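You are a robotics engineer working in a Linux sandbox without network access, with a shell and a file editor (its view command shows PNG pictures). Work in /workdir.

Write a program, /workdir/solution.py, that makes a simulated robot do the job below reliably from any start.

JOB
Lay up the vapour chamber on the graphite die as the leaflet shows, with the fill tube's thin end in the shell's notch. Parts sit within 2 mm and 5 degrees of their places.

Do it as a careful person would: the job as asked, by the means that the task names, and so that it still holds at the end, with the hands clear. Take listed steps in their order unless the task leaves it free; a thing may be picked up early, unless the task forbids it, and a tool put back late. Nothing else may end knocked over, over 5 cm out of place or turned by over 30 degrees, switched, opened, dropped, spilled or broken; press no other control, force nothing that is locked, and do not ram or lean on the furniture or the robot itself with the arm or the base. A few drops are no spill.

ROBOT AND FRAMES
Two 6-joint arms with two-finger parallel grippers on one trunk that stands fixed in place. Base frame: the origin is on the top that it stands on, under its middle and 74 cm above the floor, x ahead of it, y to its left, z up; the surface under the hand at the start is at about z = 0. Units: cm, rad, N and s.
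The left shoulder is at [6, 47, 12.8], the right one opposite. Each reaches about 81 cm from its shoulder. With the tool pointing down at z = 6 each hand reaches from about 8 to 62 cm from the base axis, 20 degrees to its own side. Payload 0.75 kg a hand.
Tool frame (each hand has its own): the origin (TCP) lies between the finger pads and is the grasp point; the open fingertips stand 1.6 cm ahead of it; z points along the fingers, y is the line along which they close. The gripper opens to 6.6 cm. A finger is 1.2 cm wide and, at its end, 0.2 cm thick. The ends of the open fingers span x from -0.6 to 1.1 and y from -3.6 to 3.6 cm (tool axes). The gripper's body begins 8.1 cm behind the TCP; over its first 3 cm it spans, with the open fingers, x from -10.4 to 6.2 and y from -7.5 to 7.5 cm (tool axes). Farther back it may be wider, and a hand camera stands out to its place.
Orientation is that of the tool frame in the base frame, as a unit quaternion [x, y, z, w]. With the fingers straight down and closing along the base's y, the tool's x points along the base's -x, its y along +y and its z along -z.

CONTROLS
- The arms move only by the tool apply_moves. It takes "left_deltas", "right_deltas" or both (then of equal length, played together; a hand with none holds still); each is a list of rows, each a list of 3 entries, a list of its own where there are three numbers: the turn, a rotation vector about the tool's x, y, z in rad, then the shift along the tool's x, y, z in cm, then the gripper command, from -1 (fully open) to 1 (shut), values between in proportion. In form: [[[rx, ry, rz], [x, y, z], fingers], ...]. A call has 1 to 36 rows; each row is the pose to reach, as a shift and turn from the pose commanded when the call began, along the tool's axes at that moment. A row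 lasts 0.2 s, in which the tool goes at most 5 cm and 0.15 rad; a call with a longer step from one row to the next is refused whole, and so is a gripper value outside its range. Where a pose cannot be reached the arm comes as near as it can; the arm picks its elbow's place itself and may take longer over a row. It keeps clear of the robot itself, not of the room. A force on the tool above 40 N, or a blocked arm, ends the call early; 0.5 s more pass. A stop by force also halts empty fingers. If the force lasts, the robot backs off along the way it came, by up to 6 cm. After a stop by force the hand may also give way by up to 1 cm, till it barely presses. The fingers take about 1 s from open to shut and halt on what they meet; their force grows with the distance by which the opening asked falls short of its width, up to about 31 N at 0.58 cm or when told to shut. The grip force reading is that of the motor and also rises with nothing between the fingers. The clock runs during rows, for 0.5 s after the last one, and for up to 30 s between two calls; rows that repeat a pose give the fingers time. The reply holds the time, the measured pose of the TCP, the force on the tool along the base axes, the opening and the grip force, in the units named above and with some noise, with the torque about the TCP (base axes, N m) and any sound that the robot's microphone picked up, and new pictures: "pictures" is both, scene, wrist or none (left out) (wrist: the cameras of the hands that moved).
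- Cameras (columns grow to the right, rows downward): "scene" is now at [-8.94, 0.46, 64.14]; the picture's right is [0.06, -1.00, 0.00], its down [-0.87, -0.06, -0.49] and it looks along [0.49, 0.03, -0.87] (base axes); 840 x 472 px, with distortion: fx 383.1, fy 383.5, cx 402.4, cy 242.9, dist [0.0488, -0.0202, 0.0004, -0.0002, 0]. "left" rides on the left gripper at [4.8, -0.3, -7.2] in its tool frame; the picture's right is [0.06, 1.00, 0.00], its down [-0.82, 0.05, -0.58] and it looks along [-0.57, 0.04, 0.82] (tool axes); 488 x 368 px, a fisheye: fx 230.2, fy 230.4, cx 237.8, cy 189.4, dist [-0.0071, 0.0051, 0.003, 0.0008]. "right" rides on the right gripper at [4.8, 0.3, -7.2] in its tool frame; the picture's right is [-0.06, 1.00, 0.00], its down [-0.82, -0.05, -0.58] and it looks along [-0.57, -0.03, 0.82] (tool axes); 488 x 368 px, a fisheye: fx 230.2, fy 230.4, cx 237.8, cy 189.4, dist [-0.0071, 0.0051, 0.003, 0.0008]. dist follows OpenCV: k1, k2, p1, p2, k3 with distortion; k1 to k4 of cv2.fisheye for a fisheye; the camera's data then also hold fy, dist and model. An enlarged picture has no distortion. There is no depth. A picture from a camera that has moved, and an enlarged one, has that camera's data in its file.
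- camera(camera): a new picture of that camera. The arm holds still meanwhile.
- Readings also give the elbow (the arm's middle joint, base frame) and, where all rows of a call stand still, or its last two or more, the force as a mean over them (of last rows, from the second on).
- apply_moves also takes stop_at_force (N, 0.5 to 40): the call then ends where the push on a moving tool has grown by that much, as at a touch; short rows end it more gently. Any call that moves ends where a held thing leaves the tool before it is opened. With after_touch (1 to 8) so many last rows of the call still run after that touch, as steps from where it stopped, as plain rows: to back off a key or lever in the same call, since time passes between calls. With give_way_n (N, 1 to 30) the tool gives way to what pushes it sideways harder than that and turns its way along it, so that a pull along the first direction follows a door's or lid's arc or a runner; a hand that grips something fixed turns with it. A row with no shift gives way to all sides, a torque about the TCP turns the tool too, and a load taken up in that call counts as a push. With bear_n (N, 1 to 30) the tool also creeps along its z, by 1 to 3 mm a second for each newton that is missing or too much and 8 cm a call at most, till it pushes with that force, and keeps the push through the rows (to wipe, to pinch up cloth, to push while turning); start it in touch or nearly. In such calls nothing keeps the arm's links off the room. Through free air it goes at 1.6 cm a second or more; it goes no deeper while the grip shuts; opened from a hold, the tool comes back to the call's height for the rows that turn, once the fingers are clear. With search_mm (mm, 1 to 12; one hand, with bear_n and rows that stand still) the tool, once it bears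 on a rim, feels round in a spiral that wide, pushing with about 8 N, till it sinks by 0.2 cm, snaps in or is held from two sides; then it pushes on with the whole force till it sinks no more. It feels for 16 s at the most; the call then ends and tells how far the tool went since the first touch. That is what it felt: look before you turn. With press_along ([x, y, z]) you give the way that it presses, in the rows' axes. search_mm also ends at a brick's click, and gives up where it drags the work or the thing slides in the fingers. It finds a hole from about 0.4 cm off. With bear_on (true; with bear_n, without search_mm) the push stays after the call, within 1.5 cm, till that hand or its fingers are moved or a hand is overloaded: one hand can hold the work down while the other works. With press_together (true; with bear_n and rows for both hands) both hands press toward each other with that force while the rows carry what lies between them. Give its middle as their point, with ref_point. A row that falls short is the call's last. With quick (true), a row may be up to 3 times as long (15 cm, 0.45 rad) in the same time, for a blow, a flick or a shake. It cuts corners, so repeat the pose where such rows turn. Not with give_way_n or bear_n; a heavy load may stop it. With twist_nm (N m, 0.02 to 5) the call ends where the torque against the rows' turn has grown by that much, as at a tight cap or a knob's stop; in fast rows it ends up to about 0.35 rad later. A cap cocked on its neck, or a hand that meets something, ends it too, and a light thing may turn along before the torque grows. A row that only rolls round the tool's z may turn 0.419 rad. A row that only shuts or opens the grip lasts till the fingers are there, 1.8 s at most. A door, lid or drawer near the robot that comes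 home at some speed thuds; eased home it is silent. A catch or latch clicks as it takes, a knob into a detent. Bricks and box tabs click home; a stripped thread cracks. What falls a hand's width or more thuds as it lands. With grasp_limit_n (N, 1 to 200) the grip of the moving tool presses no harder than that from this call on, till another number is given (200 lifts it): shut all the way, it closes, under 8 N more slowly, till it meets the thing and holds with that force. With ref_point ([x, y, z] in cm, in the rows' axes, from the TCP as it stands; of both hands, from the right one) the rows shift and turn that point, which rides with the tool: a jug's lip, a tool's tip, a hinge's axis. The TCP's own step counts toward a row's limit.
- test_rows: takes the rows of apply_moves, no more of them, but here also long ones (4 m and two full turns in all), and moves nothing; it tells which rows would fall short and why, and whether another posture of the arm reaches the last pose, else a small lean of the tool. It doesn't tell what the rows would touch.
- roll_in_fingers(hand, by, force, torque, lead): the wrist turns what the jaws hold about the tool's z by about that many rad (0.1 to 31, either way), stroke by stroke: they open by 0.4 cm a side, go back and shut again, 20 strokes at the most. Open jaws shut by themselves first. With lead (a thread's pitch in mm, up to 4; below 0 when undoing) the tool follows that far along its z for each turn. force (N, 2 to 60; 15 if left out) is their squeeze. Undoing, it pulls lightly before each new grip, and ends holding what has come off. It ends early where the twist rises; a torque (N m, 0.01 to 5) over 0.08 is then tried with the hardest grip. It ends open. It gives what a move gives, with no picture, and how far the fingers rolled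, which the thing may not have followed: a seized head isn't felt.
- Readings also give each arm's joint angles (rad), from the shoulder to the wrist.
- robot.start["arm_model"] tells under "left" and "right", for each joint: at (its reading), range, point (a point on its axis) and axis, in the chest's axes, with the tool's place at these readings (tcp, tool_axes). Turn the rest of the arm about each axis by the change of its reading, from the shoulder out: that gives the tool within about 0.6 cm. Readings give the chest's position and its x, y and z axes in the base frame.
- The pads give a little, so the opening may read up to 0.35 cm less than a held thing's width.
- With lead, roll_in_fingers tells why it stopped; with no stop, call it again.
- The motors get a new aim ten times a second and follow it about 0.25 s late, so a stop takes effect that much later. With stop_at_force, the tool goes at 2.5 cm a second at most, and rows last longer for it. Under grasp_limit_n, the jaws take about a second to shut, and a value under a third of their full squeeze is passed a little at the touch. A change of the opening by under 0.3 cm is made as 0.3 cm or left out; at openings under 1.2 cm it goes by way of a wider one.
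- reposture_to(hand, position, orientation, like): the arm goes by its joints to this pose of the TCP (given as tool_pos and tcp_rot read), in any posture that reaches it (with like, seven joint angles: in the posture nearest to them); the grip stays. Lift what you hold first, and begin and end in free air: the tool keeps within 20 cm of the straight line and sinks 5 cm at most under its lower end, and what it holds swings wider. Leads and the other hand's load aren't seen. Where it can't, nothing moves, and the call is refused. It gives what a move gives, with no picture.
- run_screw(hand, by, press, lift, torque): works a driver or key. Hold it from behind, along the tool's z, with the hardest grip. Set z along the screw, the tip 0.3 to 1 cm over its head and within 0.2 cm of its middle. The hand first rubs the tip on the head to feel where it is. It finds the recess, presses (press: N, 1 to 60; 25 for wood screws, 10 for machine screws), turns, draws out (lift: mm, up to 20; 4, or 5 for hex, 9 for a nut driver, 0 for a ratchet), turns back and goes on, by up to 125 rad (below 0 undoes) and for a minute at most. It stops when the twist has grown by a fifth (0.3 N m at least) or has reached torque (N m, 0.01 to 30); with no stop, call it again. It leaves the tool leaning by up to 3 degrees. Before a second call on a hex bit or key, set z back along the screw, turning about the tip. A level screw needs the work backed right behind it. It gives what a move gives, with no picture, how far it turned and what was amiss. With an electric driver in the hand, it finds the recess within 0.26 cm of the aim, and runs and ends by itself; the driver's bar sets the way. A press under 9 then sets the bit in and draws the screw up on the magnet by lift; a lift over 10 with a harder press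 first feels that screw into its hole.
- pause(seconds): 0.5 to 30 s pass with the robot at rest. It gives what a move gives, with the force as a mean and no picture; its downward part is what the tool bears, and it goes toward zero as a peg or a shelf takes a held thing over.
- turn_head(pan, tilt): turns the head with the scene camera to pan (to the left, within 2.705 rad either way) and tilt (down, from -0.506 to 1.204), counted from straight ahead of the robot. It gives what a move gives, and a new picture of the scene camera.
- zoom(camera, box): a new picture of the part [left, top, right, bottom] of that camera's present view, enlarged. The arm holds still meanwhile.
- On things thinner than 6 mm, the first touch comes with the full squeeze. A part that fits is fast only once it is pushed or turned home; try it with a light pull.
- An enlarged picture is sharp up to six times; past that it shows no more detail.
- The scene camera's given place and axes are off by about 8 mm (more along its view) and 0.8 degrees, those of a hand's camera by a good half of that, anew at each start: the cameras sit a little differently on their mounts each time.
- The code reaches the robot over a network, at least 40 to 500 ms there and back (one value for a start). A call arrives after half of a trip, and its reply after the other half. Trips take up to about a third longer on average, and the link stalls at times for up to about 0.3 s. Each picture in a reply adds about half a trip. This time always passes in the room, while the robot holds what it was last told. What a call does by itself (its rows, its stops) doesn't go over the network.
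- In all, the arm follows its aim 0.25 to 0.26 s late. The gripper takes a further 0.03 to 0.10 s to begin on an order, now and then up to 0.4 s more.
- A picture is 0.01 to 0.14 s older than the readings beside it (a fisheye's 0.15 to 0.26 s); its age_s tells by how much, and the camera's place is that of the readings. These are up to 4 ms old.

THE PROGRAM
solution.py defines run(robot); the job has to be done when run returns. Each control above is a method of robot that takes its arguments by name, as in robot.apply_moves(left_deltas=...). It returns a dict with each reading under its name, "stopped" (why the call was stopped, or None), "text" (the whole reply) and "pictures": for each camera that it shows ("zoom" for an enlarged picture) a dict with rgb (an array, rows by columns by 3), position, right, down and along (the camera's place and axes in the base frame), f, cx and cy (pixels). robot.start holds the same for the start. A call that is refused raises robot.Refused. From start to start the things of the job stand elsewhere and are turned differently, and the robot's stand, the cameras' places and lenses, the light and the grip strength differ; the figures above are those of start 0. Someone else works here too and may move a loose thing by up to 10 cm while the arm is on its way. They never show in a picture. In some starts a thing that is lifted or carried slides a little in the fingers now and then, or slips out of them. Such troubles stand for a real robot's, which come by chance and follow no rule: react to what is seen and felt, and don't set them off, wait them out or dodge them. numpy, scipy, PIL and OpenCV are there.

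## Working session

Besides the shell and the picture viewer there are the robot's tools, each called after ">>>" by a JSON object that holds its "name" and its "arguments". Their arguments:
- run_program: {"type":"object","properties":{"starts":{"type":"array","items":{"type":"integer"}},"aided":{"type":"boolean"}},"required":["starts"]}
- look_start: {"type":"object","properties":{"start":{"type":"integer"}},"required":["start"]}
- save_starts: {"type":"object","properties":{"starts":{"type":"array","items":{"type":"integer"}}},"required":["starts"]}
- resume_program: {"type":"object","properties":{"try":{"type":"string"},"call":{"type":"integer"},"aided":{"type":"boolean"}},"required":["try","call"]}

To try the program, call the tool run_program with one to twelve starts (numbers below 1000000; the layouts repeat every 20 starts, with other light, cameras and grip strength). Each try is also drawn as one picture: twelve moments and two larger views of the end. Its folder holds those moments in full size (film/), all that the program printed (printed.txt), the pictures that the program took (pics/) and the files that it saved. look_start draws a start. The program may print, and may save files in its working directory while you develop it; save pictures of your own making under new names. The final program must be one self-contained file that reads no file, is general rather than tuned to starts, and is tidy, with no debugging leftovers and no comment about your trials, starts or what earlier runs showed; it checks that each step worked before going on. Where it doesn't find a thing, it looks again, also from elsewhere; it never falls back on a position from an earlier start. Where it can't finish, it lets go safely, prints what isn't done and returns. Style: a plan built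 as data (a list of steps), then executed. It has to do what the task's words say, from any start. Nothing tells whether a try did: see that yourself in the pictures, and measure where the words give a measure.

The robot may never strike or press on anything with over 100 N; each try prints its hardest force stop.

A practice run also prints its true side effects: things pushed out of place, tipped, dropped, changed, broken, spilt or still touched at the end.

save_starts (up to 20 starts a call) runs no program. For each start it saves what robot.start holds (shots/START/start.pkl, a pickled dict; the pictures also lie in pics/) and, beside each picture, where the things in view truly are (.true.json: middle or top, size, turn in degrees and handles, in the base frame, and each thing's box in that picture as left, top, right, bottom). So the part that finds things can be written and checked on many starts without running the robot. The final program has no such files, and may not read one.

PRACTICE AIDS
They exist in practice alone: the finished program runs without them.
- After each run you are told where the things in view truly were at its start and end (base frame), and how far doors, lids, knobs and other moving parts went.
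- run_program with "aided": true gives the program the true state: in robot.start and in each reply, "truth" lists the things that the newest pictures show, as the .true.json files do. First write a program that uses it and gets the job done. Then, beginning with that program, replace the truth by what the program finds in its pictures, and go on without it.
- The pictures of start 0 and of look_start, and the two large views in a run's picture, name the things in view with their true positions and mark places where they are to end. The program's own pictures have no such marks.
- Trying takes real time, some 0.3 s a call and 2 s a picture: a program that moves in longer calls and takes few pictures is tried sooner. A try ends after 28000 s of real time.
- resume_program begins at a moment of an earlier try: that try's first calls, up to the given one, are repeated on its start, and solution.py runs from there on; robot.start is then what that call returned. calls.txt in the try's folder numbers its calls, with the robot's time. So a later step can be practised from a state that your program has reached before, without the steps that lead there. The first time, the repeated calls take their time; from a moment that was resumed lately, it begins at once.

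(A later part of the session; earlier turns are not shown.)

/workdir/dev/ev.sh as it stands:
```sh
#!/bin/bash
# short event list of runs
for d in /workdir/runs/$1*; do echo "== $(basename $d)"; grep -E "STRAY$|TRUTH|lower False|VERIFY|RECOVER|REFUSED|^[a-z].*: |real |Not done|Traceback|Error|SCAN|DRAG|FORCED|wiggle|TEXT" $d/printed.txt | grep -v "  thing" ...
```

>>> {"name": "run_program", "arguments": {"starts": [37,39,20,21,25,31]}}

```text
start 37: the program ran to its end; ended at 586 s after 499 calls; force stops 0; side effects: none; picture: runs/022_start37/film.png
truly, at the start (base frame, cm): milled shell middle [17.6, 23.6, 2.3], turned -118.0 degrees; holed wick middle [25.1, 19.6, 1.9], turned -118.0 degrees; sintered ring middle [16.6, -20.6, 2.0], turned -70.0 degrees; sintered ring middle [18.2, -24.8, 2.0], turned -70.0 degrees; sintered ring middle [19.7, -29.1, 2.0], turned -70.0 degrees; fill tube middle [15.0, -28.5, 2.2], turned -70.0 degrees; closing sheet middle [32.6, 15.6, 1.9], turned -118.0 degrees; pressure block middle [27.5, -45.9, 1.5], turned 170.0 degrees; ring weight middle [34.7, -32.0, 1.3], turned -58.0 degrees; shell carton middle [54.5, 40.0, 5.5], turned -86.0 degrees; pegged board middle [15.7, -25.8, 1.1], turned -70.0 degrees; lay-up leaflet middle [54.2, -5.1, 13.3], turned -88.0 degrees; ribbed board middle [25.1, 19.6, 0.9], turned -118.0 degrees; mesh roll middle [58.0, -57.0, 8.0], turned -80.0 degrees
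truly, at the end (base frame, cm): milled shell middle [30.0, -10.0, 3.9], turned -90.0 degrees; sintered ring middle [30.1, -7.3, 4.0], turned -70.0 degrees; fill tube middle [25.0, -12.6, 3.9], turned -90.0 degrees; closing sheet middle [30.0, -10.0, 4.3], turned -90.0 degrees; pressure block middle [30.0, -10.0, 6.0], turned 90.0 degrees; ring weight middle [30.0, -10.0, 7.4], turned -36.0 degrees; pegged board middle [15.7, -25.8, 1.1], turned -70.0 degrees; shell carton middle [54.5, 40.0, 5.5], turned -86.0 degrees; mesh roll middle [58.0, -57.0, 8.0], turned -80.0 degrees; ribbed board middle [25.1, 19.6, 0.9], turned -118.0 degrees; mesh roll middle [56.5, -66.5, 8.0], turned -105.0 degrees
 mm [ 0.3 -0.1 -0.1] deg
[465 544]    grip 0.0 -> 4.9 33.3 [-1.1 -0.6 -0.9] mm [-0.2  0.4 -0. ] deg
[465 544] PLACE ring weight on the block's peg [30.97 -9.73  6.04]
[466 547]    shift 9.94 [-0.8 -0.6 97.6] mm [-0.3  0.6  0. ] deg F [-0.7, 1.1, -9.4]
[470 550] look r [25.41 -6.11 10.74] innov [-0.7  0.2 -0. ] mm [ 0.2 -0.1  0.1] deg  die:0.69 shel:0.33 shee:0.27 weig:0.62 tube:0.73 bloc:0.72 hold [-0.13 -0.01  1.07] d [ 0.1 -0.1  0. ] mm [0.1 0.  0. ] deg MISS [-54.6  37.   36.2] mm [-0.5  0.1  0.1] deg 5.0s
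[472 555]    stroke [-0.  -1.5 -2.6] mm [-0.6  0.1 -0.1] deg
[473 557]    stroke [-0.5 -0.2 -1.3] mm [-0.2  0.1 -0.1] deg
[476 558] look r [30.78 -9.87  9.49] innov [-0.5 -0.3  0. ] mm [ 0.1 -0.   0. ] deg  shel:0.32 shee:0.39 weig:0.66 bloc:0.68 hold [-0.14 -0.    1.06] d [-0.  0. -0.] mm [-0. -0. -0.] deg MISS [-1.  -0.4 23.8] mm [-0.   0.1 -0. ] deg 4.8s
[477 562]    stroke [-0.   0.5  0.2] mm [ 0.1 -0.1  0.1] deg
[480 563] look r [30.86 -9.79  8.73] innov [-0.2 -0.1 -0.5] mm [-0.   0.1  0.1] deg  shel:0.33 shee:0.39 weig:0.66 bloc:0.60 hold [-0.14 -0.    1.06] d [-0. -0.  0.] mm [ 0. -0. -0.] deg MISS [-0.2  0.4 16.2] mm [ 0.1 -0.1  0.2] deg 5.2s
[481 565]    shift -0.90 [ 0.2  0.5 -9. ] mm [ 0.1  0.1 -0. ] deg F [0.1, 2.2, 0.8]
[484 566] look r [30.9  -9.75  7.79] innov [ 0.2 -0.1 -0.4] mm [-0.  -0.1 -0. ] deg  shel:0.29 shee:0.41 weig:0.65 bloc:0.50 hold [-0.13 -0.    1.06] d [ 0.  0. -0.] mm [-0.  0. -0.] deg MISS [0.2 0.8 6.9] mm [ 0.2 -0.   0.1] deg 10.9s
[485 569]    shift -0.74 [ 0.2  0.3 -6.3] mm [0.  0.  0.1] deg F [1.2, 2.3, 5.6]
[488 570] look r [30.91 -9.73  7.09] innov [-0.1 -0.1 -0.7] mm [-0.1  0.2 -0.1] deg  shel:0.49 shee:0.40 weig:0.66 bloc:0.58 hold [-0.14 -0.    1.07] d [-0.  -0.   0.1] mm [-0.  -0.1 -0. ] deg MISS [ 0.3  1.  -0.1] mm [0.2 0.2 0.1] deg 15.5s
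[488 570]   lower True
[488 570] LET GO [31.01 -9.64  6.03]
[490 574]    grip 6.0 -> 6.0 0.1 [-0.3 -0.9 -0.1] mm [-0.3  0.   0.1] deg
[491 575]    shift 2.50 [ 0.6  0.8 27.8] mm [ 0.3 -0.1 -0.2] deg F [-0.8, -0.6, -7.0]
[493 577]    grip 6.6 -> 6.6 0.1 [ 0.1 -0.2  0.8] mm [-0.1 -0.1  0.1] deg
[496 578] look r [30.95 -9.76 10.07] innov [-0.1  0.1  1.1] mm [ 0.2 -0.3  0. ] deg  die:0.39 shel:0.23 shee:0.36 weig:0.19 bloc:0.44  4.3s
[496 578] VERIFY weight True | 0.26 [-0.3  0.4  0. ] mm [ 0. -0.  0.] deg | 0.43 [-0.2  0.4  0.5] mm [ 0.3 -0.3 -0. ] deg
[497 582]    shift 1.93 [ 0.6  0.7 21.2] mm [ 0.2 -0.2  0. ] deg F [0.0, -0.2, -5.7]
The lay-up is done.
[499 586] real 1166 s

start 39: the program ran to its end; ended at 666 s after 485 calls; force stops 0; side effects: none; picture: runs/022_start39/film.png
truly, at the start (base frame, cm): milled shell middle [23.7, 24.3, 2.3], turned -105.0 degrees; holed wick middle [31.9, 22.1, 1.9], turned -105.0 degrees; sintered ring middle [18.6, -19.6, 2.0], turned -66.0 degrees; sintered ring middle [20.5, -23.7, 2.0], turned -66.0 degrees; sintered ring middle [22.4, -27.8, 2.0], turned -66.0 degrees; fill tube middle [17.6, -27.5, 2.2], turned -66.0 degrees; closing sheet middle [40.1, 20.0, 1.9], turned -105.0 degrees; pressure block middle [33.1, -30.1, 1.5], turned 94.0 degrees; ring weight middle [42.7, 2.8, 1.3], turned -69.0 degrees; ribbed board middle [31.9, 22.1, 0.9], turned -105.0 degrees; pegged board middle [18.1, -24.7, 1.1], turned -66.0 degrees; lay-up leaflet middle [58.9, -5.0, 13.3], turned -90.0 degrees
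truly, at the end (base frame, cm): milled shell middle [35.0, -5.0, 3.9], turned -90.0 degrees; fill tube middle [30.1, -7.6, 3.9], turned -90.0 degrees; closing sheet middle [35.0, -5.0, 4.3], turned 90.0 degrees; pressure block middle [35.1, -5.0, 6.0], turned 90.0 degrees; ring weight middle [35.1, -5.1, 7.4], turned -162.0 degrees; pegged board middle [18.2, -24.8, 1.1], turned -66.0 degrees; ribbed board middle [31.9, 22.1, 0.9], turned -105.0 degrees; shell carton middle [59.5, 45.0, 5.5], turned -86.0 degrees; mesh roll middle [63.0, -52.0, 8.0], turned -80.0 degrees; mesh roll middle [61.5, -61.5, 8.0], turned -105.0 degrees
ISS [ 1.1  0.4 24. ] mm [ 0.1  0.6 -0.3] deg 5.4s
[452 619]    stroke [-0.5  1.1 -7.7] mm [ 0.6  0.6 -0.1] deg
[453 621]    stroke [ 0.6 -0.4  1. ] mm [-0.3 -0.1  0.1] deg
[454 623]    stroke [-0.3  0.4  3.7] mm [ 0.1 -0.2  0.1] deg
[455 625]    stroke [0.8 0.1 1.5] mm [-0.1 -0.2 -0.1] deg
[456 627]    stroke [ 1.3 -0.3  2.8] mm [-0.4 -0.1  0. ] deg
[457 629]    stroke [-0.3  1.3  0.8] mm [ 0.2  0.1 -0.1] deg
[458 631]    stroke [-0.7 -0.3  2.8] mm [-0.2  0.   0. ] deg
[459 633]    stroke [ 0.4 -0.9  2.4] mm [-0.3 -0.3 -0.2] deg
[460 635]    stroke [0.3 0.3 0.1] mm [-0.1  0.  -0. ] deg
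[463 636] look l [34.76 -5.22  8.78] innov [ 0.4 -0.1 -0.5] mm [ 0.   0.1 -0.1] deg  die:0.75 shel:0.77 shee:0.70 bloc:0.34 weig:0.67 tube:0.72 hold [-0.17  0.    1.12] d [0.2 0.  0.1] mm [-0.1  0.8 -0. ] deg MISS [ 0.7 -0.  16. ] mm [-0.9  0.2 -0.1] deg 4.9s
[464 639]    shift -0.90 [ 0.4 -0.8 -8.4] mm [-0.2 -0.   0.2] deg F [8.1, -13.6, -0.7]
[467 640] look l [34.76 -5.3   7.92] innov [-0.5 -0.  -0.2] mm [ 0.1 -0.3 -0.1] deg  die:0.64 shel:0.63 shee:0.52 bloc:0.45 weig:0.66 tube:0.73 hold [-0.19  0.    1.11] d [-0.2 -0.  -0.1] mm [ 0.1 -0.6  0. ] deg MISS [ 0.7 -0.7  7.5] mm [-0.4 -0.2 -0. ] deg 9.0s
[468 644]    shift -0.80 [-0.3 -0.5 -3. ] mm [-0.2 -0.  -0.2] deg F [5.0, -6.6, 1.0]
[471 645] look l [34.75 -5.38  7.59] innov [ 0.2 -0.2 -0.3] mm [-0.  -0.1 -0. ] deg  die:0.64 shel:0.60 shee:0.57 bloc:0.48 weig:0.68 tube:0.71 hold [-0.27 -0.01  1.09] d [-0.8 -0.1 -0.2] mm [ 0.3 -2.4  0. ] deg MISS [ 0.7 -0.6  4.2] mm [ 1.8 -0.7 -0.2] deg 18.0s
[472 648]    shift -0.47 [ 0.1  0.  -0.5] mm [-0. -0. -0.] deg F [1.9, -2.4, -0.3]
[475 649] look l [34.77 -5.37  7.53] innov [ 0.1  0.1 -0. ] mm [0.  0.  0.2] deg  die:0.70 shel:0.69 shee:0.67 bloc:0.37 weig:0.68 tube:0.73 hold [-0.27 -0.01  1.09] d [-0. -0.  0.] mm [ 0.  -0.1  0. ] deg MISS [ 0.9 -0.5  3.6] mm [ 1.9 -0.7 -0. ] deg 14.5s
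[475 649]   lower True
[475 649] LET GO [34.79 -5.32  6.41]
[477 654]    grip 6.0 -> 5.98 0.1 [ 1.1 -1.1  4.1] mm [-0.3 -0.4 -0.1] deg
[478 655]    shift 2.50 [ 1.4 -1.6 31.7] mm [-0.8 -0.5 -0.2] deg F [-7.0, 11.3, -6.2]
[480 657]    grip 6.6 -> 6.59 0.2 [ 1.7 -2.7  4.8] mm [-0.8 -0.6  0.1] deg
[483 658] look l [35.14 -5.95 11.62] innov [-0.4 -0.5  0.3] mm [ 0.4  0.  -0.1] deg  die:0.55 shel:0.08 shee:0.41 bloc:0.57 weig:0.16 tube:0.58  3.4s
[483 658] VERIFY weight True | 0.33 [ 0.2 -1.   0. ] mm [0. 0. 0.] deg | 0.54 [ 0.4 -0.9  0.7] mm [ 0.4 -0.2  0. ] deg
The lay-up is done.
[485 666] real 1290 s

start 20: the program ran to its end; ended at 646 s after 571 calls; force stops 0; side effects: none; picture: runs/022_start20/film.png
truly, at the start (base frame, cm): milled shell middle [4.0, 25.1, 2.3], turned -94.0 degrees; holed wick middle [12.4, 24.5, 1.9], turned -94.0 degrees; sintered ring middle [21.2, -19.0, 2.0], turned -95.0 degrees; sintered ring middle [20.8, -23.4, 2.0], turned -95.0 degrees; sintered ring middle [20.3, -27.9, 2.0], turned -95.0 degrees; fill tube middle [16.3, -25.3, 2.2], turned -95.0 degrees; closing sheet middle [20.9, 23.9, 1.9], turned -94.0 degrees; pressure block middle [5.6, -12.6, 1.5], turned 106.0 degrees; ring weight middle [30.2, -12.5, 1.3], turned -46.0 degrees; lay-up leaflet middle [46.6, 16.0, 13.3], turned -91.0 degrees; pegged board middle [18.2, -23.2, 1.1], turned -95.0 degrees; ribbed board middle [12.4, 24.5, 0.9], turned -94.0 degrees; mesh roll middle [53.0, -42.0, 8.0], turned -80.0 degrees; mesh roll middle [51.5, -51.5, 8.0], turned -105.0 degrees
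truly, at the end (base frame, cm): milled shell middle [25.0, 5.0, 3.9], turned -90.0 degrees; sintered ring middle [25.0, 7.8, 4.0], turned -87.0 degrees; fill tube middle [20.0, 2.4, 3.9], turned -90.0 degrees; closing sheet middle [25.0, 5.0, 4.3], turned -90.0 degrees; pressure block middle [25.0, 5.1, 6.0], turned 90.0 degrees; ring weight middle [25.0, 5.1, 7.4], turned 90.0 degrees; mesh roll middle [51.5, -51.5, 8.0], turned -105.0 degrees; shell carton middle [49.5, 55.0, 5.5], turned -86.0 degrees; mesh roll middle [53.0, -42.0, 8.0], turned -80.0 degrees; pegged board middle [18.2, -23.2, 1.1], turned -95.0 degrees; ribbed board middle [12.4, 24.5, 0.9], turned -94.0 degrees; lay-up leaflet middle [46.6, 16.0, 13.3], turned -91.0 degrees
 deg
[536 597]    stroke [ 0.6 -0.4 -3.4] mm [-0.3  0.   0.2] deg
[537 599]    stroke [ 0.2 -0.9 -4.5] mm [-0.4  0.2 -0.1] deg
[538 600]    stroke [-0.1  0.3 -0.3] mm [-0.1  0.  -0.2] deg
[541 602] look r [23.99  5.05  9.55] innov [ 0.5 -1.1 -1.4] mm [ 0.4  0.4 -0.2] deg  die:0.75 shee:0.56 bloc:0.74 weig:0.64 shel:0.62 hold [ 0.12 -0.01  1.16] d [-0.1  0.1  0. ] mm [-0.2 -0.   0. ] deg MISS [ 0.3 -0.9 23.3] mm [ 0.1  0.4 -0.4] deg 4.0s
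[542 605]    stroke [-0.7  0.1  1.5] mm [ 0.  -0.  -0.2] deg
[543 607]    stroke [-0.9  0.2  0.8] mm [0.  0.  0.2] deg
[544 609]    stroke [1.1 0.  2.1] mm [ 0.1 -0.2  0.1] deg
[545 611]    stroke [-0.  -1.  -0.7] mm [-0.2  0.  -0. ] deg
[546 613]    stroke [ 0.9  0.3 -0.2] mm [ 0.3  0.1 -0. ] deg
[547 614]    stroke [1.2 0.8 2.7] mm [ 0.2 -0.  -0. ] deg
[548 616]    stroke [ 1.8 -0.1 -1.4] mm [0.1 0.1 0.1] deg
[549 618]    stroke [0.3 0.5 1.1] mm [ 0.1 -0.1  0.1] deg
[552 620] look r [23.98  5.19  8.93] innov [-0.   0.  -0.6] mm [-0.1  0.   0. ] deg  die:0.64 shee:0.57 bloc:0.72 weig:0.66 shel:0.63 hold [ 0.12 -0.    1.16] d [-0.  0. -0.] mm [-0. -0.  0.] deg MISS [ 0.3  0.5 17.1] mm [-0.1 -0.   0.1] deg 5.8s
[553 622]    shift -0.90 [  0.1  -0.3 -13.2] mm [-0.1 -0.   0. ] deg F [5.4, 14.6, -1.6]
[556 623] look r [23.98  5.23  7.63] innov [-0.1  0.7  0.1] mm [-0.3 -0.2  0. ] deg  die:0.67 shee:0.66 bloc:0.67 weig:0.67 shel:0.55 hold [ 0.09 -0.    1.15] d [-0.3  0.  -0.1] mm [-0.1 -1.  -0. ] deg MISS [0.1 0.7 4.1] mm [-0.9  0.6  0.1] deg 13.0s
[557 626]    shift -0.46 [ 0.4 -0.3 -4.1] mm [-0.  -0.1  0. ] deg F [3.1, 10.6, 1.4]
[560 627] look r [24.01  5.22  7.23] innov [-0.1  0.3  0.2] mm [-0. -0.  0.] deg  die:0.69 shee:0.67 bloc:0.64 weig:0.69 shel:0.56 hold [ 0.09 -0.    1.15] d [ 0. -0. -0.] mm [0.  0.1 0. ] deg MISS [0.4 0.7 0.2] mm [-0.9  0.5  0.2] deg 11.6s
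[560 627]   lower True
[560 627] LET GO [24.09  5.25  6.08]
[562 631]    grip 6.0 -> 6.03 0.1 [0.5 1.4 3.1] mm [ 0.5 -0.2  0. ] deg
[563 632]    shift 2.50 [ 0.3  0.8 25.5] mm [ 0.4 -0.1  0. ] deg F [-2.2, -5.3, -5.0]
[565 634]    grip 6.6 -> 6.61 0.1 [1.  1.8 2.8] mm [ 0.5 -0.3 -0.1] deg
[568 635] look r [24.25  5.66 10.44] innov [0.5 0.4 0.8] mm [-0.   0.1 -0. ] deg  die:0.19 shee:0.57 bloc:0.66 weig:0.37 shel:0.55  3.2s
[568 635] VERIFY weight True | 0.29 [0.5 0.1 0. ] mm [-0.  0. -0.] deg | 0.52 [0.4 0.1 0.6] mm [-0.2  0.4 -0. ] deg
[569 638]    shift 1.56 [ 0.5  0.9 22.1] mm [ 0.9 -0.3 -0. ] deg F [-6.4, -16.9, -4.5]
The lay-up is done.
[571 646] real 1253 s

start 21: the program ran to its end; ended at 1058 s after 723 calls; force stops 0; side effects: none; picture: runs/022_start21/film.png
truly, at the start (base frame, cm): milled shell middle [18.5, 24.1, 2.3], turned -63.0 degrees; holed wick middle [26.1, 27.9, 1.9], turned -63.0 degrees; sintered ring middle [19.3, -4.6, 2.0], turned -66.0 degrees; sintered ring middle [21.1, -8.7, 2.0], turned -66.0 degrees; sintered ring middle [23.0, -12.8, 2.0], turned -66.0 degrees; fill tube middle [18.2, -12.6, 2.2], turned -66.0 degrees; closing sheet middle [33.7, 31.8, 1.9], turned -63.0 degrees; pressure block middle [35.2, -17.1, 1.5], turned -56.0 degrees; ring weight middle [22.2, -32.1, 1.3], turned 43.0 degrees; ribbed board middle [26.1, 27.9, 0.9], turned -63.0 degrees; pegged board middle [18.8, -9.8, 1.1], turned -66.0 degrees; lay-up leaflet middle [56.5, 11.2, 13.3], turned -92.0 degrees
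truly, at the end (base frame, cm): milled shell middle [35.0, 5.0, 3.9], turned -90.0 degrees; sintered ring middle [35.0, 2.2, 4.0], turned -65.0 degrees; fill tube middle [30.1, 2.4, 3.9], turned -90.0 degrees; closing sheet middle [35.0, 5.0, 4.3], turned 90.0 degrees; pressure block middle [35.0, 5.0, 6.0], turned 90.0 degrees; ring weight middle [34.9, 5.0, 7.4], turned 66.0 degrees; ribbed board middle [26.1, 27.9, 0.9], turned -63.0 degrees; shell carton middle [59.5, 55.0, 5.5], turned -86.0 degrees; mesh roll middle [61.5, -51.5, 8.0], turned -105.0 degrees; mesh roll middle [63.0, -42.0, 8.0], turned -80.0 degrees
 weig:0.70 shel:0.53 shee:0.84 hold [0.19 0.   1.21] d [-0.   0.  -0.1] mm [-0. -0. -0.] deg MISS [ 1.1 -1.  14.5] mm [-0.2  0.2 -0. ] deg 5.5s
[690 1009]   lower False
[691 1013]    stroke [-0.2 -2.  -5. ] mm [-0.4  0.4  0.1] deg
[692 1015]    stroke [0.6 0.9 0.2] mm [ 0.2 -0.2 -0.3] deg
[693 1017]    stroke [-0.4  0.1 -0.7] mm [-0.1  0.   0.1] deg
[696 1018] look r [35.37  4.81  8.83] innov [-0.3 -1.5 -0.3] mm [-0.3  0.3  0.2] deg  bloc:0.49 weig:0.72 shel:0.28 shee:0.83 hold [0.18 0.   1.21] d [-0. -0.  0.] mm [ 0. -0. -0.] deg MISS [-0.7 -1.4 15.5] mm [-0.3  0.3  0.3] deg 5.5s
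[696 1018]   lower False
[697 1022]    stroke [ 0.4  0.3 -1.5] mm [ 0.  -0.1 -0.1] deg
[698 1024]    stroke [ 1.2 -0.6  3.8] mm [-0.  -0.1  0. ] deg
[699 1026]    stroke [1.5 1.2 6.3] mm [ 0.5 -0.2 -0.1] deg
[700 1028]    stroke [ 0.8 -0.  -2. ] mm [ 0.1  0.  -0. ] deg
[701 1030]    stroke [-0.1  0.2 -0.1] mm [0.  0.1 0.1] deg
[704 1031] look r [35.38  4.91  8.9 ] innov [-0.4 -0.5 -0.3] mm [-0.1  0.2  0. ] deg  bloc:0.48 weig:0.70 shel:0.28 shee:0.81 hold [0.19 0.   1.21] d [ 0. -0.  0.] mm [ 0.  0. -0.] deg MISS [-0.6 -0.4 16.2] mm [-0.1  0.2  0.1] deg 5.5s
[705 1034]    shift -0.90 [ 0.   0.8 -7.8] mm [ 0.2  0.  -0. ] deg F [10.1, 18.6, -0.2]
[708 1035] look r [35.39  4.95  8.  ] innov [ 0.1 -0.4 -1.2] mm [-0.1  0.  -0. ] deg  bloc:0.42 weig:0.70 shel:0.26 shee:0.80 hold [0.19 0.   1.21] d [-0.  0.  0.] mm [-0. -0.  0.] deg MISS [-0.5  0.   7.2] mm [0.1 0.3 0. ] deg 5.4s
[709 1038]    shift -0.77 [ 0.3  0.7 -5.8] mm [ 0.2 -0.1 -0. ] deg F [8.8, 13.5, -0.9]
[712 1039] look r [35.46  5.03  7.33] innov [ 0.4  0.1 -0.9] mm [-0.3  0.2 -0.1] deg  die:0.64 bloc:0.56 weig:0.67 shel:0.24 shee:0.78 hold [0.18 0.01 1.21] d [-0.   0.  -0.1] mm [-0. -0.  0.] deg MISS [0.2 0.8 0.5] mm [ 0.1  0.4 -0.1] deg 18.8s
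[712 1039]   lower True
[712 1039] LET GO [35.47  5.08  6.11]
[714 1044]    grip 6.1 -> 6.06 0.0 [-0.9 -0.5 -0.1] mm [-0.   0.3 -0. ] deg
[715 1045]    shift 2.50 [ 1.2  0.8 28.9] mm [ 0.4 -0.4  0.1] deg F [-4.1, -8.3, -4.0]
[717 1048]    grip 6.6 -> 6.56 0.0 [-0.1 -0.4  1.8] mm [-0.1  0.1 -0. ] deg
[720 1049] look r [35.48  5.07 10.41] innov [0.  0.5 0.3] mm [ 0.5 -0.3  0. ] deg  die:0.65 bloc:0.49 weig:0.17 shel:0.29 shee:0.80  4.5s
[720 1049] VERIFY weight True | 0.51 [-0.7 -0.3 -0. ] mm [ 0. -0.  0.] deg | 0.51 [-0.7 -0.2 -0.2] mm [ 0.3 -0.1  0. ] deg
[721 1053]    shift 1.59 [ 0.2  0.4 27.6] mm [ 0.8 -0.5  0.1] deg F [-9.6, -16.8, -5.5]
The lay-up is done.
[723 1058] real 1970 s

start 25: the program ran to its end; ended at 705 s after 557 calls; force stops 0; side effects: none; picture: runs/022_start25/film.png
truly, at the start (base frame, cm): milled shell middle [15.0, 25.1, 2.3], turned -74.0 degrees; holed wick middle [23.1, 27.4, 1.9], turned -74.0 degrees; sintered ring middle [25.1, -24.5, 2.0], turned -108.0 degrees; sintered ring middle [23.6, -28.8, 2.0], turned -108.0 degrees; sintered ring middle [22.2, -33.0, 2.0], turned -108.0 degrees; fill tube middle [18.9, -29.6, 2.2], turned -108.0 degrees; closing sheet middle [31.3, 29.7, 1.9], turned -74.0 degrees; pressure block middle [43.2, -35.0, 1.5], turned -49.0 degrees; ring weight middle [9.3, -4.4, 1.3], turned 122.0 degrees; lay-up leaflet middle [52.1, -2.3, 13.3], turned -89.0 degrees; pegged board middle [21.2, -27.9, 1.1], turned -108.0 degrees; ribbed board middle [23.1, 27.4, 0.9], turned -74.0 degrees; mesh roll middle [58.0, -47.0, 8.0], turned -80.0 degrees
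truly, at the end (base frame, cm): milled shell middle [30.0, 0.0, 3.9], turned -90.0 degrees; fill tube middle [25.0, -2.6, 3.9], turned -90.0 degrees; closing sheet middle [30.0, 0.0, 4.3], turned -90.0 degrees; pressure block middle [30.0, 0.0, 6.0], turned 90.0 degrees; ring weight middle [30.1, -0.1, 7.4], turned 145.0 degrees; ribbed board middle [23.1, 27.4, 0.9], turned -74.0 degrees; pegged board middle [21.2, -27.9, 1.1], turned -108.0 degrees; shell carton middle [54.5, 50.0, 5.5], turned -86.0 degrees; mesh roll middle [56.5, -56.5, 8.0], turned -105.0 degrees; mesh roll middle [58.0, -47.0, 8.0], turned -80.0 degrees
 -0.2 -0. ] deg
[534 656] look l [31.1  -0.79 10.58] innov [ 0.3 -0.3  0.6] mm [-0.   0.2  0.2] deg  die:0.46 shee:0.44 bloc:0.17 weig:0.10  3.5s
[534 656] VERIFY weight False | 0.48 [ 0.8 -1.9 -0. ] mm [0. 0. 0.] deg | 0.48 [ 0.9 -1.9 -0.3] mm [ 0.1 -0.1  0. ] deg
ring weight on the block's peg: the weight is not on its seat
[534 656] RECOVER {'keep_hold': True}
[536 660]    shift 1.31 [-0.1  0.3 10. ] mm [0.1 0.1 0. ] deg F [-2.5, 5.6, -4.4]
[538 662]    shift 0.83 [-0.  -0.1 10. ] mm [0. 0. 0.] deg F [-5.6, 12.3, -3.7]
[544 667]    cand h 1.5 [22. 39. -8.  8.] 0.60@[34.  -0.4] 0.47@[32.2 -5.5] 0.44@[32.1  5.4] 0.42@[23.9 -6. ]
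[544 667]    fit weight [30.74 -0.45  6.27] yaw -0 tilt 0 0.441
[544 667]    fit weight [31.92 -6.23  1.75] yaw -0 tilt 6 -0.064
[544 667]    fit weight [31.73  5.59  1.86] yaw 0 tilt 7 -0.089
[544 667]   thing die [30.82 -0.36  0.  ] -89.4 tilt 0  fixed
[544 667]   thing ribbed board [23.67 26.91  0.01] 106.5 tilt 0  
[544 667]   thing pegged board [ 22.29 -28.35  -0.01] 72.2 tilt 0  
[544 667]   thing shell [30.82 -0.41  3.4 ] -89.4 tilt 0 STRAY fixed
[544 667]   thing sheet [30.8  -0.37  4.2 ] 90.5 tilt 0 STRAY fixed
[544 667]   thing block [30.82 -0.28  4.45] -89.6 tilt 0 STRAY fixed
[544 667]   thing ring [30.76  2.36  3.8 ] 113.1 tilt 0 STRAY fixed
[544 667]   thing ring [30.85 -0.34  3.8 ] -111.9 tilt 0 STRAY fixed
[544 667]   thing ring [30.87 -3.13  3.8 ] -111.9 tilt 0 STRAY fixed
[544 667]   thing tube [25.8  -3.02  3.92] -89.3 tilt 0 STRAY fixed
[544 667]   thing wick [30.8  -0.26  3.6 ] 90.5 tilt 0 STRAY fixed
[544 667]   thing weight [30.74 -0.45  6.27] -0.2 tilt 0 STRAY 
[544 667] PICK weight right cost 0.14 tips [0.  0.  1.2] [ 0.  0. -1.] at [30.74 -0.45  6.27] tilt 0 STRAY
[548 684]    fit weight [30.88 -0.42  6.08] yaw -113 tilt 0 0.367
[548 684] look r [30.82 -0.43 12.31] innov [0.7 0.9 0.4] mm [-0. -0. -0.] deg  die:0.66 shee:0.81 bloc:0.11 weig:0.69  6.8s
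[548 684] PICK weight right cost 0.15 tips [0.  0.  1.2] [ 0.  0. -1.] at [30.91 -0.41  6.04] tilt 0 STRAY
[552 694] look r [30.9  -0.21 11.59] innov [-1.2 -0.7  0.4] mm [-0.1 -0.3  0.1] deg  die:0.35 shel:0.09 shee:0.44 bloc:0.15 tube:0.74 weig:0.72  3.6s
[555 696] look r [30.95 -0.22 11.62] innov [ 0.5 -0.1  0.3] mm [ 0.   0.1 -0. ] deg  die:0.35 shel:0.69 shee:0.65 bloc:0.42 tube:0.67 weig:0.08  4.1s
[555 696] VERIFY weight True | 0.45 [ 0.3 -1.7  0. ] mm [0. 0. 0.] deg | 0.51 [ 0.3 -1.7  0.2] mm [0.1 0.2 0. ] deg
The lay-up is done.
[557 705] real 1349 s

start 31: the program ran to its end; ended at 2037 s after 867 calls; force stops 0; side effects: none; picture: runs/022_start31/film.png
truly, at the start (base frame, cm): milled shell middle [6.4, 27.0, 2.3], turned -94.0 degrees; holed wick middle [14.9, 26.4, 1.9], turned -94.0 degrees; sintered ring middle [16.3, -17.4, 2.0], turned -96.0 degrees; sintered ring middle [15.8, -21.9, 2.0], turned -96.0 degrees; sintered ring middle [15.3, -26.4, 2.0], turned -96.0 degrees; fill tube middle [11.4, -23.7, 2.2], turned -96.0 degrees; closing sheet middle [23.3, 25.7, 1.9], turned -94.0 degrees; pressure block middle [1.3, -16.8, 1.5], turned 67.0 degrees; ring weight middle [25.2, -16.4, 1.3], turned 89.0 degrees; lay-up leaflet middle [40.7, -1.1, 13.3], turned -94.0 degrees; pegged board middle [13.2, -21.6, 1.1], turned -96.0 degrees; ribbed board middle [14.9, 26.4, 0.9], turned -94.0 degrees; mesh roll middle [48.0, -47.0, 8.0], turned -80.0 degrees; shell carton middle [44.5, 50.0, 5.5], turned -86.0 degrees
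truly, at the end (base frame, cm): milled shell middle [20.0, 0.0, 3.9], turned -90.0 degrees; holed wick middle [20.0, 0.1, 3.7], turned -90.0 degrees; sintered ring middle [20.1, 0.0, 4.0], turned -90.0 degrees; sintered ring middle [20.1, -2.8, 4.0], turned -90.0 degrees; sintered ring middle [20.0, 2.8, 4.0], turned -90.0 degrees; fill tube middle [15.0, -2.5, 3.9], turned -90.0 degrees; closing sheet middle [24.6, 5.3, 3.5], turned -1.0 degrees; pressure block middle [1.3, -16.8, 1.5], turned 67.0 degrees; ring weight middle [25.2, -16.4, 1.3], turned 89.0 degrees; shell carton middle [44.5, 50.0, 5.5], turned -86.0 degrees; mesh roll middle [48.0, -47.0, 8.0], turned -80.0 degrees; mesh roll middle [46.5, -56.5, 8.0], turned -105.0 degrees; ribbed board middle [14.9, 26.4, 0.9], turned -94.0 degrees; pegged board middle [13.3, -21.6, 1.1], turned -96.0 degrees
] yaw 86 tilt 15 -0.152
[841 1960]    fit sheet [ 15.01 -16.46  -0.08] yaw 175 tilt 3 -0.033
[842 1960]    cand h 1.8 [  1.  23. -33. -11.] 0.35@[ 11.7 -21.4] 0.34@[ 15.5 -21.8] 0.28@[  2.4 -17.1] 0.26@[ 14.7 -25.6]
[843 1960]    fit sheet [ 11.78 -22.01   3.69] yaw 82 tilt 21 -0.049
[844 1960]    fit sheet [ 15.23 -21.99   2.49] yaw 85 tilt 0 -0.108
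[845 1960]    fit sheet [ 14.68 -25.7    0.91] yaw 175 tilt 9 -0.004
[846 1960]    fit sheet [ 11.68 -17.84   3.08] yaw 171 tilt 20 -0.126
[847 1960]    cand h 4.2 [  1.  23. -33. -11.] 0.32@[ 12.4 -18.4] 0.26@[ 12.  -21.7] 0.25@[ 10.7 -25. ] 0.24@[  1.1 -14.6]
[848 1960]    fit sheet [ 12.06 -18.31   3.25] yaw 84 tilt 10 -0.065
[849 1960]    fit sheet [ 11.7  -21.72   2.85] yaw 85 tilt 10 0.081
[850 1960]    fit sheet [ 11.16 -25.31   2.79] yaw 175 tilt 5 -0.055
[850 1960]    fit sheet [ 14.67 -22.1    4.12] yaw 78 tilt 31 -0.084
[850 1960] PICK sheet right cost 1.94 tips [ 0.    0.   -0.14] [ 0.  0. -1.] at [ 11.7  -21.72   2.85] tilt 10 STRAY
[854 2010]    fit sheet [ 11.88 -21.89   3.59] yaw -100 tilt 24 0.059
[854 2010] look r [ 11.86 -21.75  12.13] innov [-0.6  0.4  1.5] mm [-0.1  0.2 -0.1] deg  pegg:0.36 bloc:0.65 shee:0.40  6.6s
[854 2010] PICK sheet right cost 2.76 tips [ 0.    0.   -0.14] [ 0.  0. -1.] at [ 11.9  -21.88   3.58] tilt 24 STRAY
[858 2023]    fit sheet [ 11.08 -21.85  -0.01] yaw 85 tilt 2 0.025
[858 2023] look r [ 11.96 -21.83  12.11] innov [-0.3 -0.2 -0.4] mm [0.1 0.1 0. ] deg   5.7s
closing sheet on the pins: the sheet is not where it was
[858 2023] RECOVER {'keep_hold': False}
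[867 2035]   thing die [20.09  0.81  0.  ] -89.1 tilt 0  fixed
[867 2035]   thing ribbed board [14.54 27.12  0.  ] 86.4 tilt 0  
[867 2035]   thing pegged board [ 13.66 -21.08  -0.02] 84.9 tilt 0  
[867 2035]   thing shell [20.12  0.8   3.4 ] -89.1 tilt 0 STRAY fixed
[867 2035]   thing block [  1.6  -16.32   0.09] 68.0 tilt 0  
[867 2035]   thing weight [ 25.57 -15.6    0.05] 0.0 tilt 0  
[867 2035]   thing ring [20.06  3.54  3.8 ] -111.6 tilt 0 STRAY fixed
[867 2035]   thing ring [20.13  0.74  3.8 ] -111.6 tilt 0 STRAY fixed
[867 2035]   thing ring [20.18 -1.99  3.8 ] -111.6 tilt 0 STRAY fixed
[867 2035]   thing tube [15.14 -1.82  3.91] -89.1 tilt 0 STRAY fixed
[867 2035]   thing wick [20.04  0.94  3.6 ] 90.6 tilt 0 STRAY fixed
[867 2035]   thing sheet [ 11.14 -21.86  -0.  ] 85.0 tilt 1 STRAY 
Not done: closing sheet on the pins; pressure block on the pins; ring weight on the block's peg
[867 2035] real 3578 s
```

```bash
cd /workdir/dev; X="RECOVER|wiggle" W=150 ./ev.sh 022_start31; X="RECOVER|wiggle|VERIFY" W=150 ./ev.sh 022_start2;  X="RECOVER|wiggle|VERIFY" W=150 ./ev.sh 022_start3[79]; grep -h "VERIFY \(ring\|wick\)" ../runs/022*/printed.txt | awk '{print $4,$5,$7}' | sort | tr '\n' ';'
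```

```text
== 022_start31
[65 78] VERIFY shell True | 0.45 [ 0.3 -0.1 -0. ] mm [-0.  0.  0.] deg | 0.46 [ 0.3 -0.1 -0.2] mm [-0.1  0.3  0. ] deg
wick over the posts: stopped in row 1 (left hand): the held thing left the tool; the commanded pose is now the measured one
[102 118] PICK wick left cost 0.49 tips [ 0.    0.   -0.12] [ 0.  0. -1.] at [14.21 27.04  1.83] tilt 0 STRAY
[106 139] PICK wick left cost 0.49 tips [ 0.    0.   -0.12] [ 0.  0. -1.] at [14.23 27.03  1.92] tilt 0 STRAY
[145 190] VERIFY wick True | 0.13 [-0.8  1.4 -0. ] mm [ 0.  -0.  -0.3] deg | -0.04 [-2.   1.4  4. ] mm [ 4.   0.5 -0.7] deg
[195 259] VERIFY ring True | 0.23 [-0.1 -0.6  0. ] mm [-0.  0.  0.] deg | 0.26 [-0.2 -0.7  0.5] mm [-0.1  0.2  0. ] deg
[238 311] VERIFY ring True | 0.26 [ 0.1 -0.6  0. ] mm [0. 0. 0.] deg | 0.29 [ 0.1 -0.8  0.5] mm [-0.1 -0.   0. ] deg
[284 368] VERIFY ring True | 0.28 [0.2 0.1 0. ] mm [0. 0. 0.] deg | 0.30 [0.1 0.  0.5] mm [ 0.1 -0.  -0. ] deg
[326 419] VERIFY tube True | 0.37 [0.2 0.5 0. ] mm [ 0. -0. -0.] deg | 0.40 [ 0.4  0.5 -0.5] mm [ 0.1 -0.9 -0. ] deg
closing sheet on the pins: stopped in row 5 (left hand): the held thing left the tool; the commanded pose is now the measured one
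[375 472] PICK sheet left cost 6.76 tips [ 0.    0.   -0.14] [ 0.  0. -1.] at [ 7.94 22.9   0.11] tilt 1 STRAY
closing sheet on the pins: the sheet is not where it was
[396 554] PICK sheet right cost 7.10 tips [ 0.    0.   -0.14] [ 0.  0. -1.] at [ 11.14 -21.75  -0.05] tilt 2 STRAY
[400 624] PICK sheet right cost 1.91 tips [ 0.    0.   -0.14] [ 0.  0. -1.] at [ 11.41 -22.08   2.77] tilt 26 STRAY
closing sheet on the pins: the sheet is not where it was
[422 642] SCAN sheet 7.876262152612851 22.947298208832184
[442 712] SCAN sheet 11.896142190195045 -22.440009608353133
[464 764] PICK sheet right cost 1.79 tips [ 0.    0.   -0.14] [ 0.  0. -1.] at [ 11.81 -21.72   2.96] tilt 11 STRAY
[468 813] PICK sheet right cost 1.76 tips [ 0.    0.   -0.14] [ 0.  0. -1.] at [ 11.7  -21.29   2.38] tilt 13 STRAY
closing sheet on the pins: the sheet is not where it was
[490 831] PICK sheet left cost 7.32 tips [ 0.    0.   -0.14] [ 0.  0. -1.] at [ 7.88 22.88  0.18] tilt 1 STRAY
closing sheet on the pins: the sheet is not where it was
[512 920] PICK sheet right cost 7.50 tips [ 0.    0.   -0.09] [ 0.2   0.   -0.98] at [ 11.16 -21.88  -0.14] tilt 1 STRAY
[516 994] PICK sheet right cost 2.82 tips [ 0.    0.   -0.09] [ 0.2   0.   -0.98] at [ 11.47 -22.11   3.25] tilt 25 STRAY
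closing sheet on the pins: the sheet is not where it was
[543 1019] PICK sheet right cost 7.42 tips [ 1.49  0.   -0.14] [ 0.  0. -1.] at [ 11.16 -21.88  -0.15] tilt 1 STRAY
[547 1086] PICK sheet right cost 2.78 tips [ 0.    0.   -0.14] [ 0.  0. -1.] at [ 11.24 -21.72   1.13] tilt 7 STRAY
closing sheet on the pins: the sheet is not where it was
[574 1110] SCAN sheet 11.186221253967306 -21.94826496543243
[593 1181] SCAN sheet 11.437636986302005 -21.821322310825167
[613 1228] PICK sheet right cost 2.62 tips [ 0.    0.   -0.14] [ 0.  0. -1.] at [ 11.52 -21.84   2.93] tilt 17 STRAY
closing sheet on the pins: the sheet is not where it was
[635 1295] PICK sheet left cost 8.17 tips [ 1.49  0.   -0.14] [ 0.  0. -1.] at [ 7.88 22.88  0.19] tilt 1 STRAY
closing sheet on the pins: the sheet is not where it was
[655 1380] SCAN sheet 7.591865458764222 23.228413147745282
[675 1452] SCAN sheet 11.174565545707505 -21.744097638715164
[697 1506] PICK sheet right cost 1.99 tips [ 0.    0.   -0.09] [ 0.2   0.   -0.98] at [  2.39 -17.17   2.08] tilt 1 STRAY
closing sheet on the pins: the sheet is not where it was
[720 1578] SCAN sheet 1.9764342548652103 -16.440606104146728
[740 1648] SCAN sheet 7.591865458764222 23.228413147745282
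[762 1704] SCAN sheet 11.174565545707505 -21.744097638715164
[783 1759] PICK sheet right cost 2.99 tips [ 0.    0.   -0.09] [ 0.2   0.   -0.98] at [ 11.25 -22.     1.5 ] tilt 16 STRAY
[787 1809] PICK sheet right cost 2.64 tips [-1.49  0.   -0.14] [ 0.  0. -1.] at [ 11.42 -21.8    1.73] tilt 16 STRAY
closing sheet on the pins: the sheet is not where it was
[809 1828] SCAN sheet 7.874884254666579 22.88197394114896
[829 1904] SCAN sheet 11.606706783195788 -22.129441081464485
[850 1960] PICK sheet right cost 1.94 tips [ 0.    0.   -0.14] [ 0.  0. -1.] at [ 11.7  -21.72   2.85] tilt 10 STRAY
[854 2010] PICK sheet right cost 2.76 tips [ 0.    0.   -0.14] [ 0.  0. -1.] at [ 11.9  -21.88   3.58] tilt 24 STRAY
closing sheet on the pins: the sheet is not where it was
Not done: closing sheet on the pins; pressure block on the pins; ring weight on the block's peg
[867 2035] real 3578 s
== 022_start20
[15 8] SCAN shell 12 -33
[38 26] SCAN shell 12 -11
[67 40] SCAN shell 12 11
[91 62] SCAN shell 12 33
[571 646] real 1253 s
== 022_start21
shell on the die's pins: stopped in row 7 (left hand): the held thing left the tool; the commanded pose is now the measured one
[52 62] PICK shell left cost 0.39 tips [0.   0.   0.05] [ 0.  0. -1.] at [18.48 23.93  2.25] tilt 0 STRAY
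[56 78] PICK shell left cost 0.39 tips [0.   0.   0.05] [ 0.  0. -1.] at [18.7  23.94  1.87] tilt 1 STRAY
fill tube in the forks and the notch: the tube is not on its seat
[389 543] PICK tube right cost 0.47 tips [ 0.   -0.35 -0.45] [ 0.  0. -1.] at [30.21  2.37  4.61] tilt 1 STRAY
[395 574] PICK tube left cost 0.58 tips [ 0.   -0.35 -0.45] [ 0.  0. -1.] at [30.55  2.42  4.11] tilt 2 STRAY
closing sheet on the pins: the sheet does not lie in the fingers as it should
[479 676] PICK sheet left cost 1.10 tips [ 0.    0.   -0.14] [ 0.  0. -1.] at [27.24  8.44  3.46] tilt 14 STRAY
[483 693] PICK sheet left cost 1.09 tips [ 0.    0.   -0.14] [ 0.  0. -1.] at [27.44  8.46  3.15] tilt 14 STRAY
[516 747]   lower False
ring weight on the block's peg: the right hand does not come to rest where it should
[690 1009]   lower False
[696 1018]   lower False
[723 1058] real 1970 s
== 022_start25
wick over the posts: stopped in row 5 (left hand): the held thing left the tool; the commanded pose is now the measured one
[105 116] PICK wick left cost 0.36 tips [ 0.    0.   -0.12] [ 0.  0. -1.] at [23.93 26.78  1.64] tilt 0 STRAY
[109 126] PICK wick left cost 0.39 tips [ 0.    0.   -0.12] [ 0.  0. -1.] at [23.97 26.71  1.92] tilt 1 STRAY
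wick over the posts: stopped in row 5 (left hand): the held thing left the tool; the commanded pose is now the measured one
[143 164] PICK wick left cost 0.25 tips [ 0.    0.   -0.12] [ 0.  0. -1.] at [24.13 26.58  1.64] tilt 0 STRAY
[147 174] PICK wick left cost 0.29 tips [ 0.    0.   -0.12] [ 0.  0. -1.] at [24.17 26.51  1.94] tilt 1 STRAY
ring weight on the block's peg: the weight is not on its seat
[544 667] PICK weight right cost 0.14 tips [0.  0.  1.2] [ 0.  0. -1.] at [30.74 -0.45  6.27] tilt 0 STRAY
[548 684] PICK weight right cost 0.15 tips [0.  0.  1.2] [ 0.  0. -1.] at [30.91 -0.41  6.04] tilt 0 STRAY
[557 705] real 1349 s
== 022_start37
pressure block on the pins: stopped in row 13 (right hand): the held thing left the tool; the commanded pose is now the measured one
[373 422] PICK block right cost 0.54 tips [0.  0.  0.6] [ 0.  0. -1.] at [ 28.53 -24.46   0.49] tilt 3 STRAY
[377 432] PICK block right cost 0.41 tips [0.  0.  0.6] [ 0.  0. -1.] at [ 28.61 -24.52   0.37] tilt 3 STRAY
pressure block on the pins: the block is not where it was
[396 451] PICK block right cost 1.99 tips [-1.54  0.    0.6 ] [ 0.  0. -1.] at [ 33.16 -26.5    0.07] tilt 0 STRAY
[400 461] PICK block right cost 2.77 tips [-1.54  0.    0.6 ] [ 0.  0. -1.] at [ 33.22 -26.58  -0.01] tilt 0 STRAY
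[499 586] real 1166 s
== 022_start39
[485 666] real 1290 s
ring True 0.21;ring True 0.23;ring True 0.23;ring True 0.24;ring True 0.25;ring True 0.25;ring True 0.26;ring True 0.26;ring True 0.26;ring True 0.26;ring True 0.27;ring True 0.27;ring True 0.28;ring True 0.29;ring True 0.30;ring True 0.33;ring True 0.33;ring True 0.35;wick True 0.13;wick True 0.13;wick True 0.14;wick True 0.19;wick True 0.22;wick True 0.25;
```

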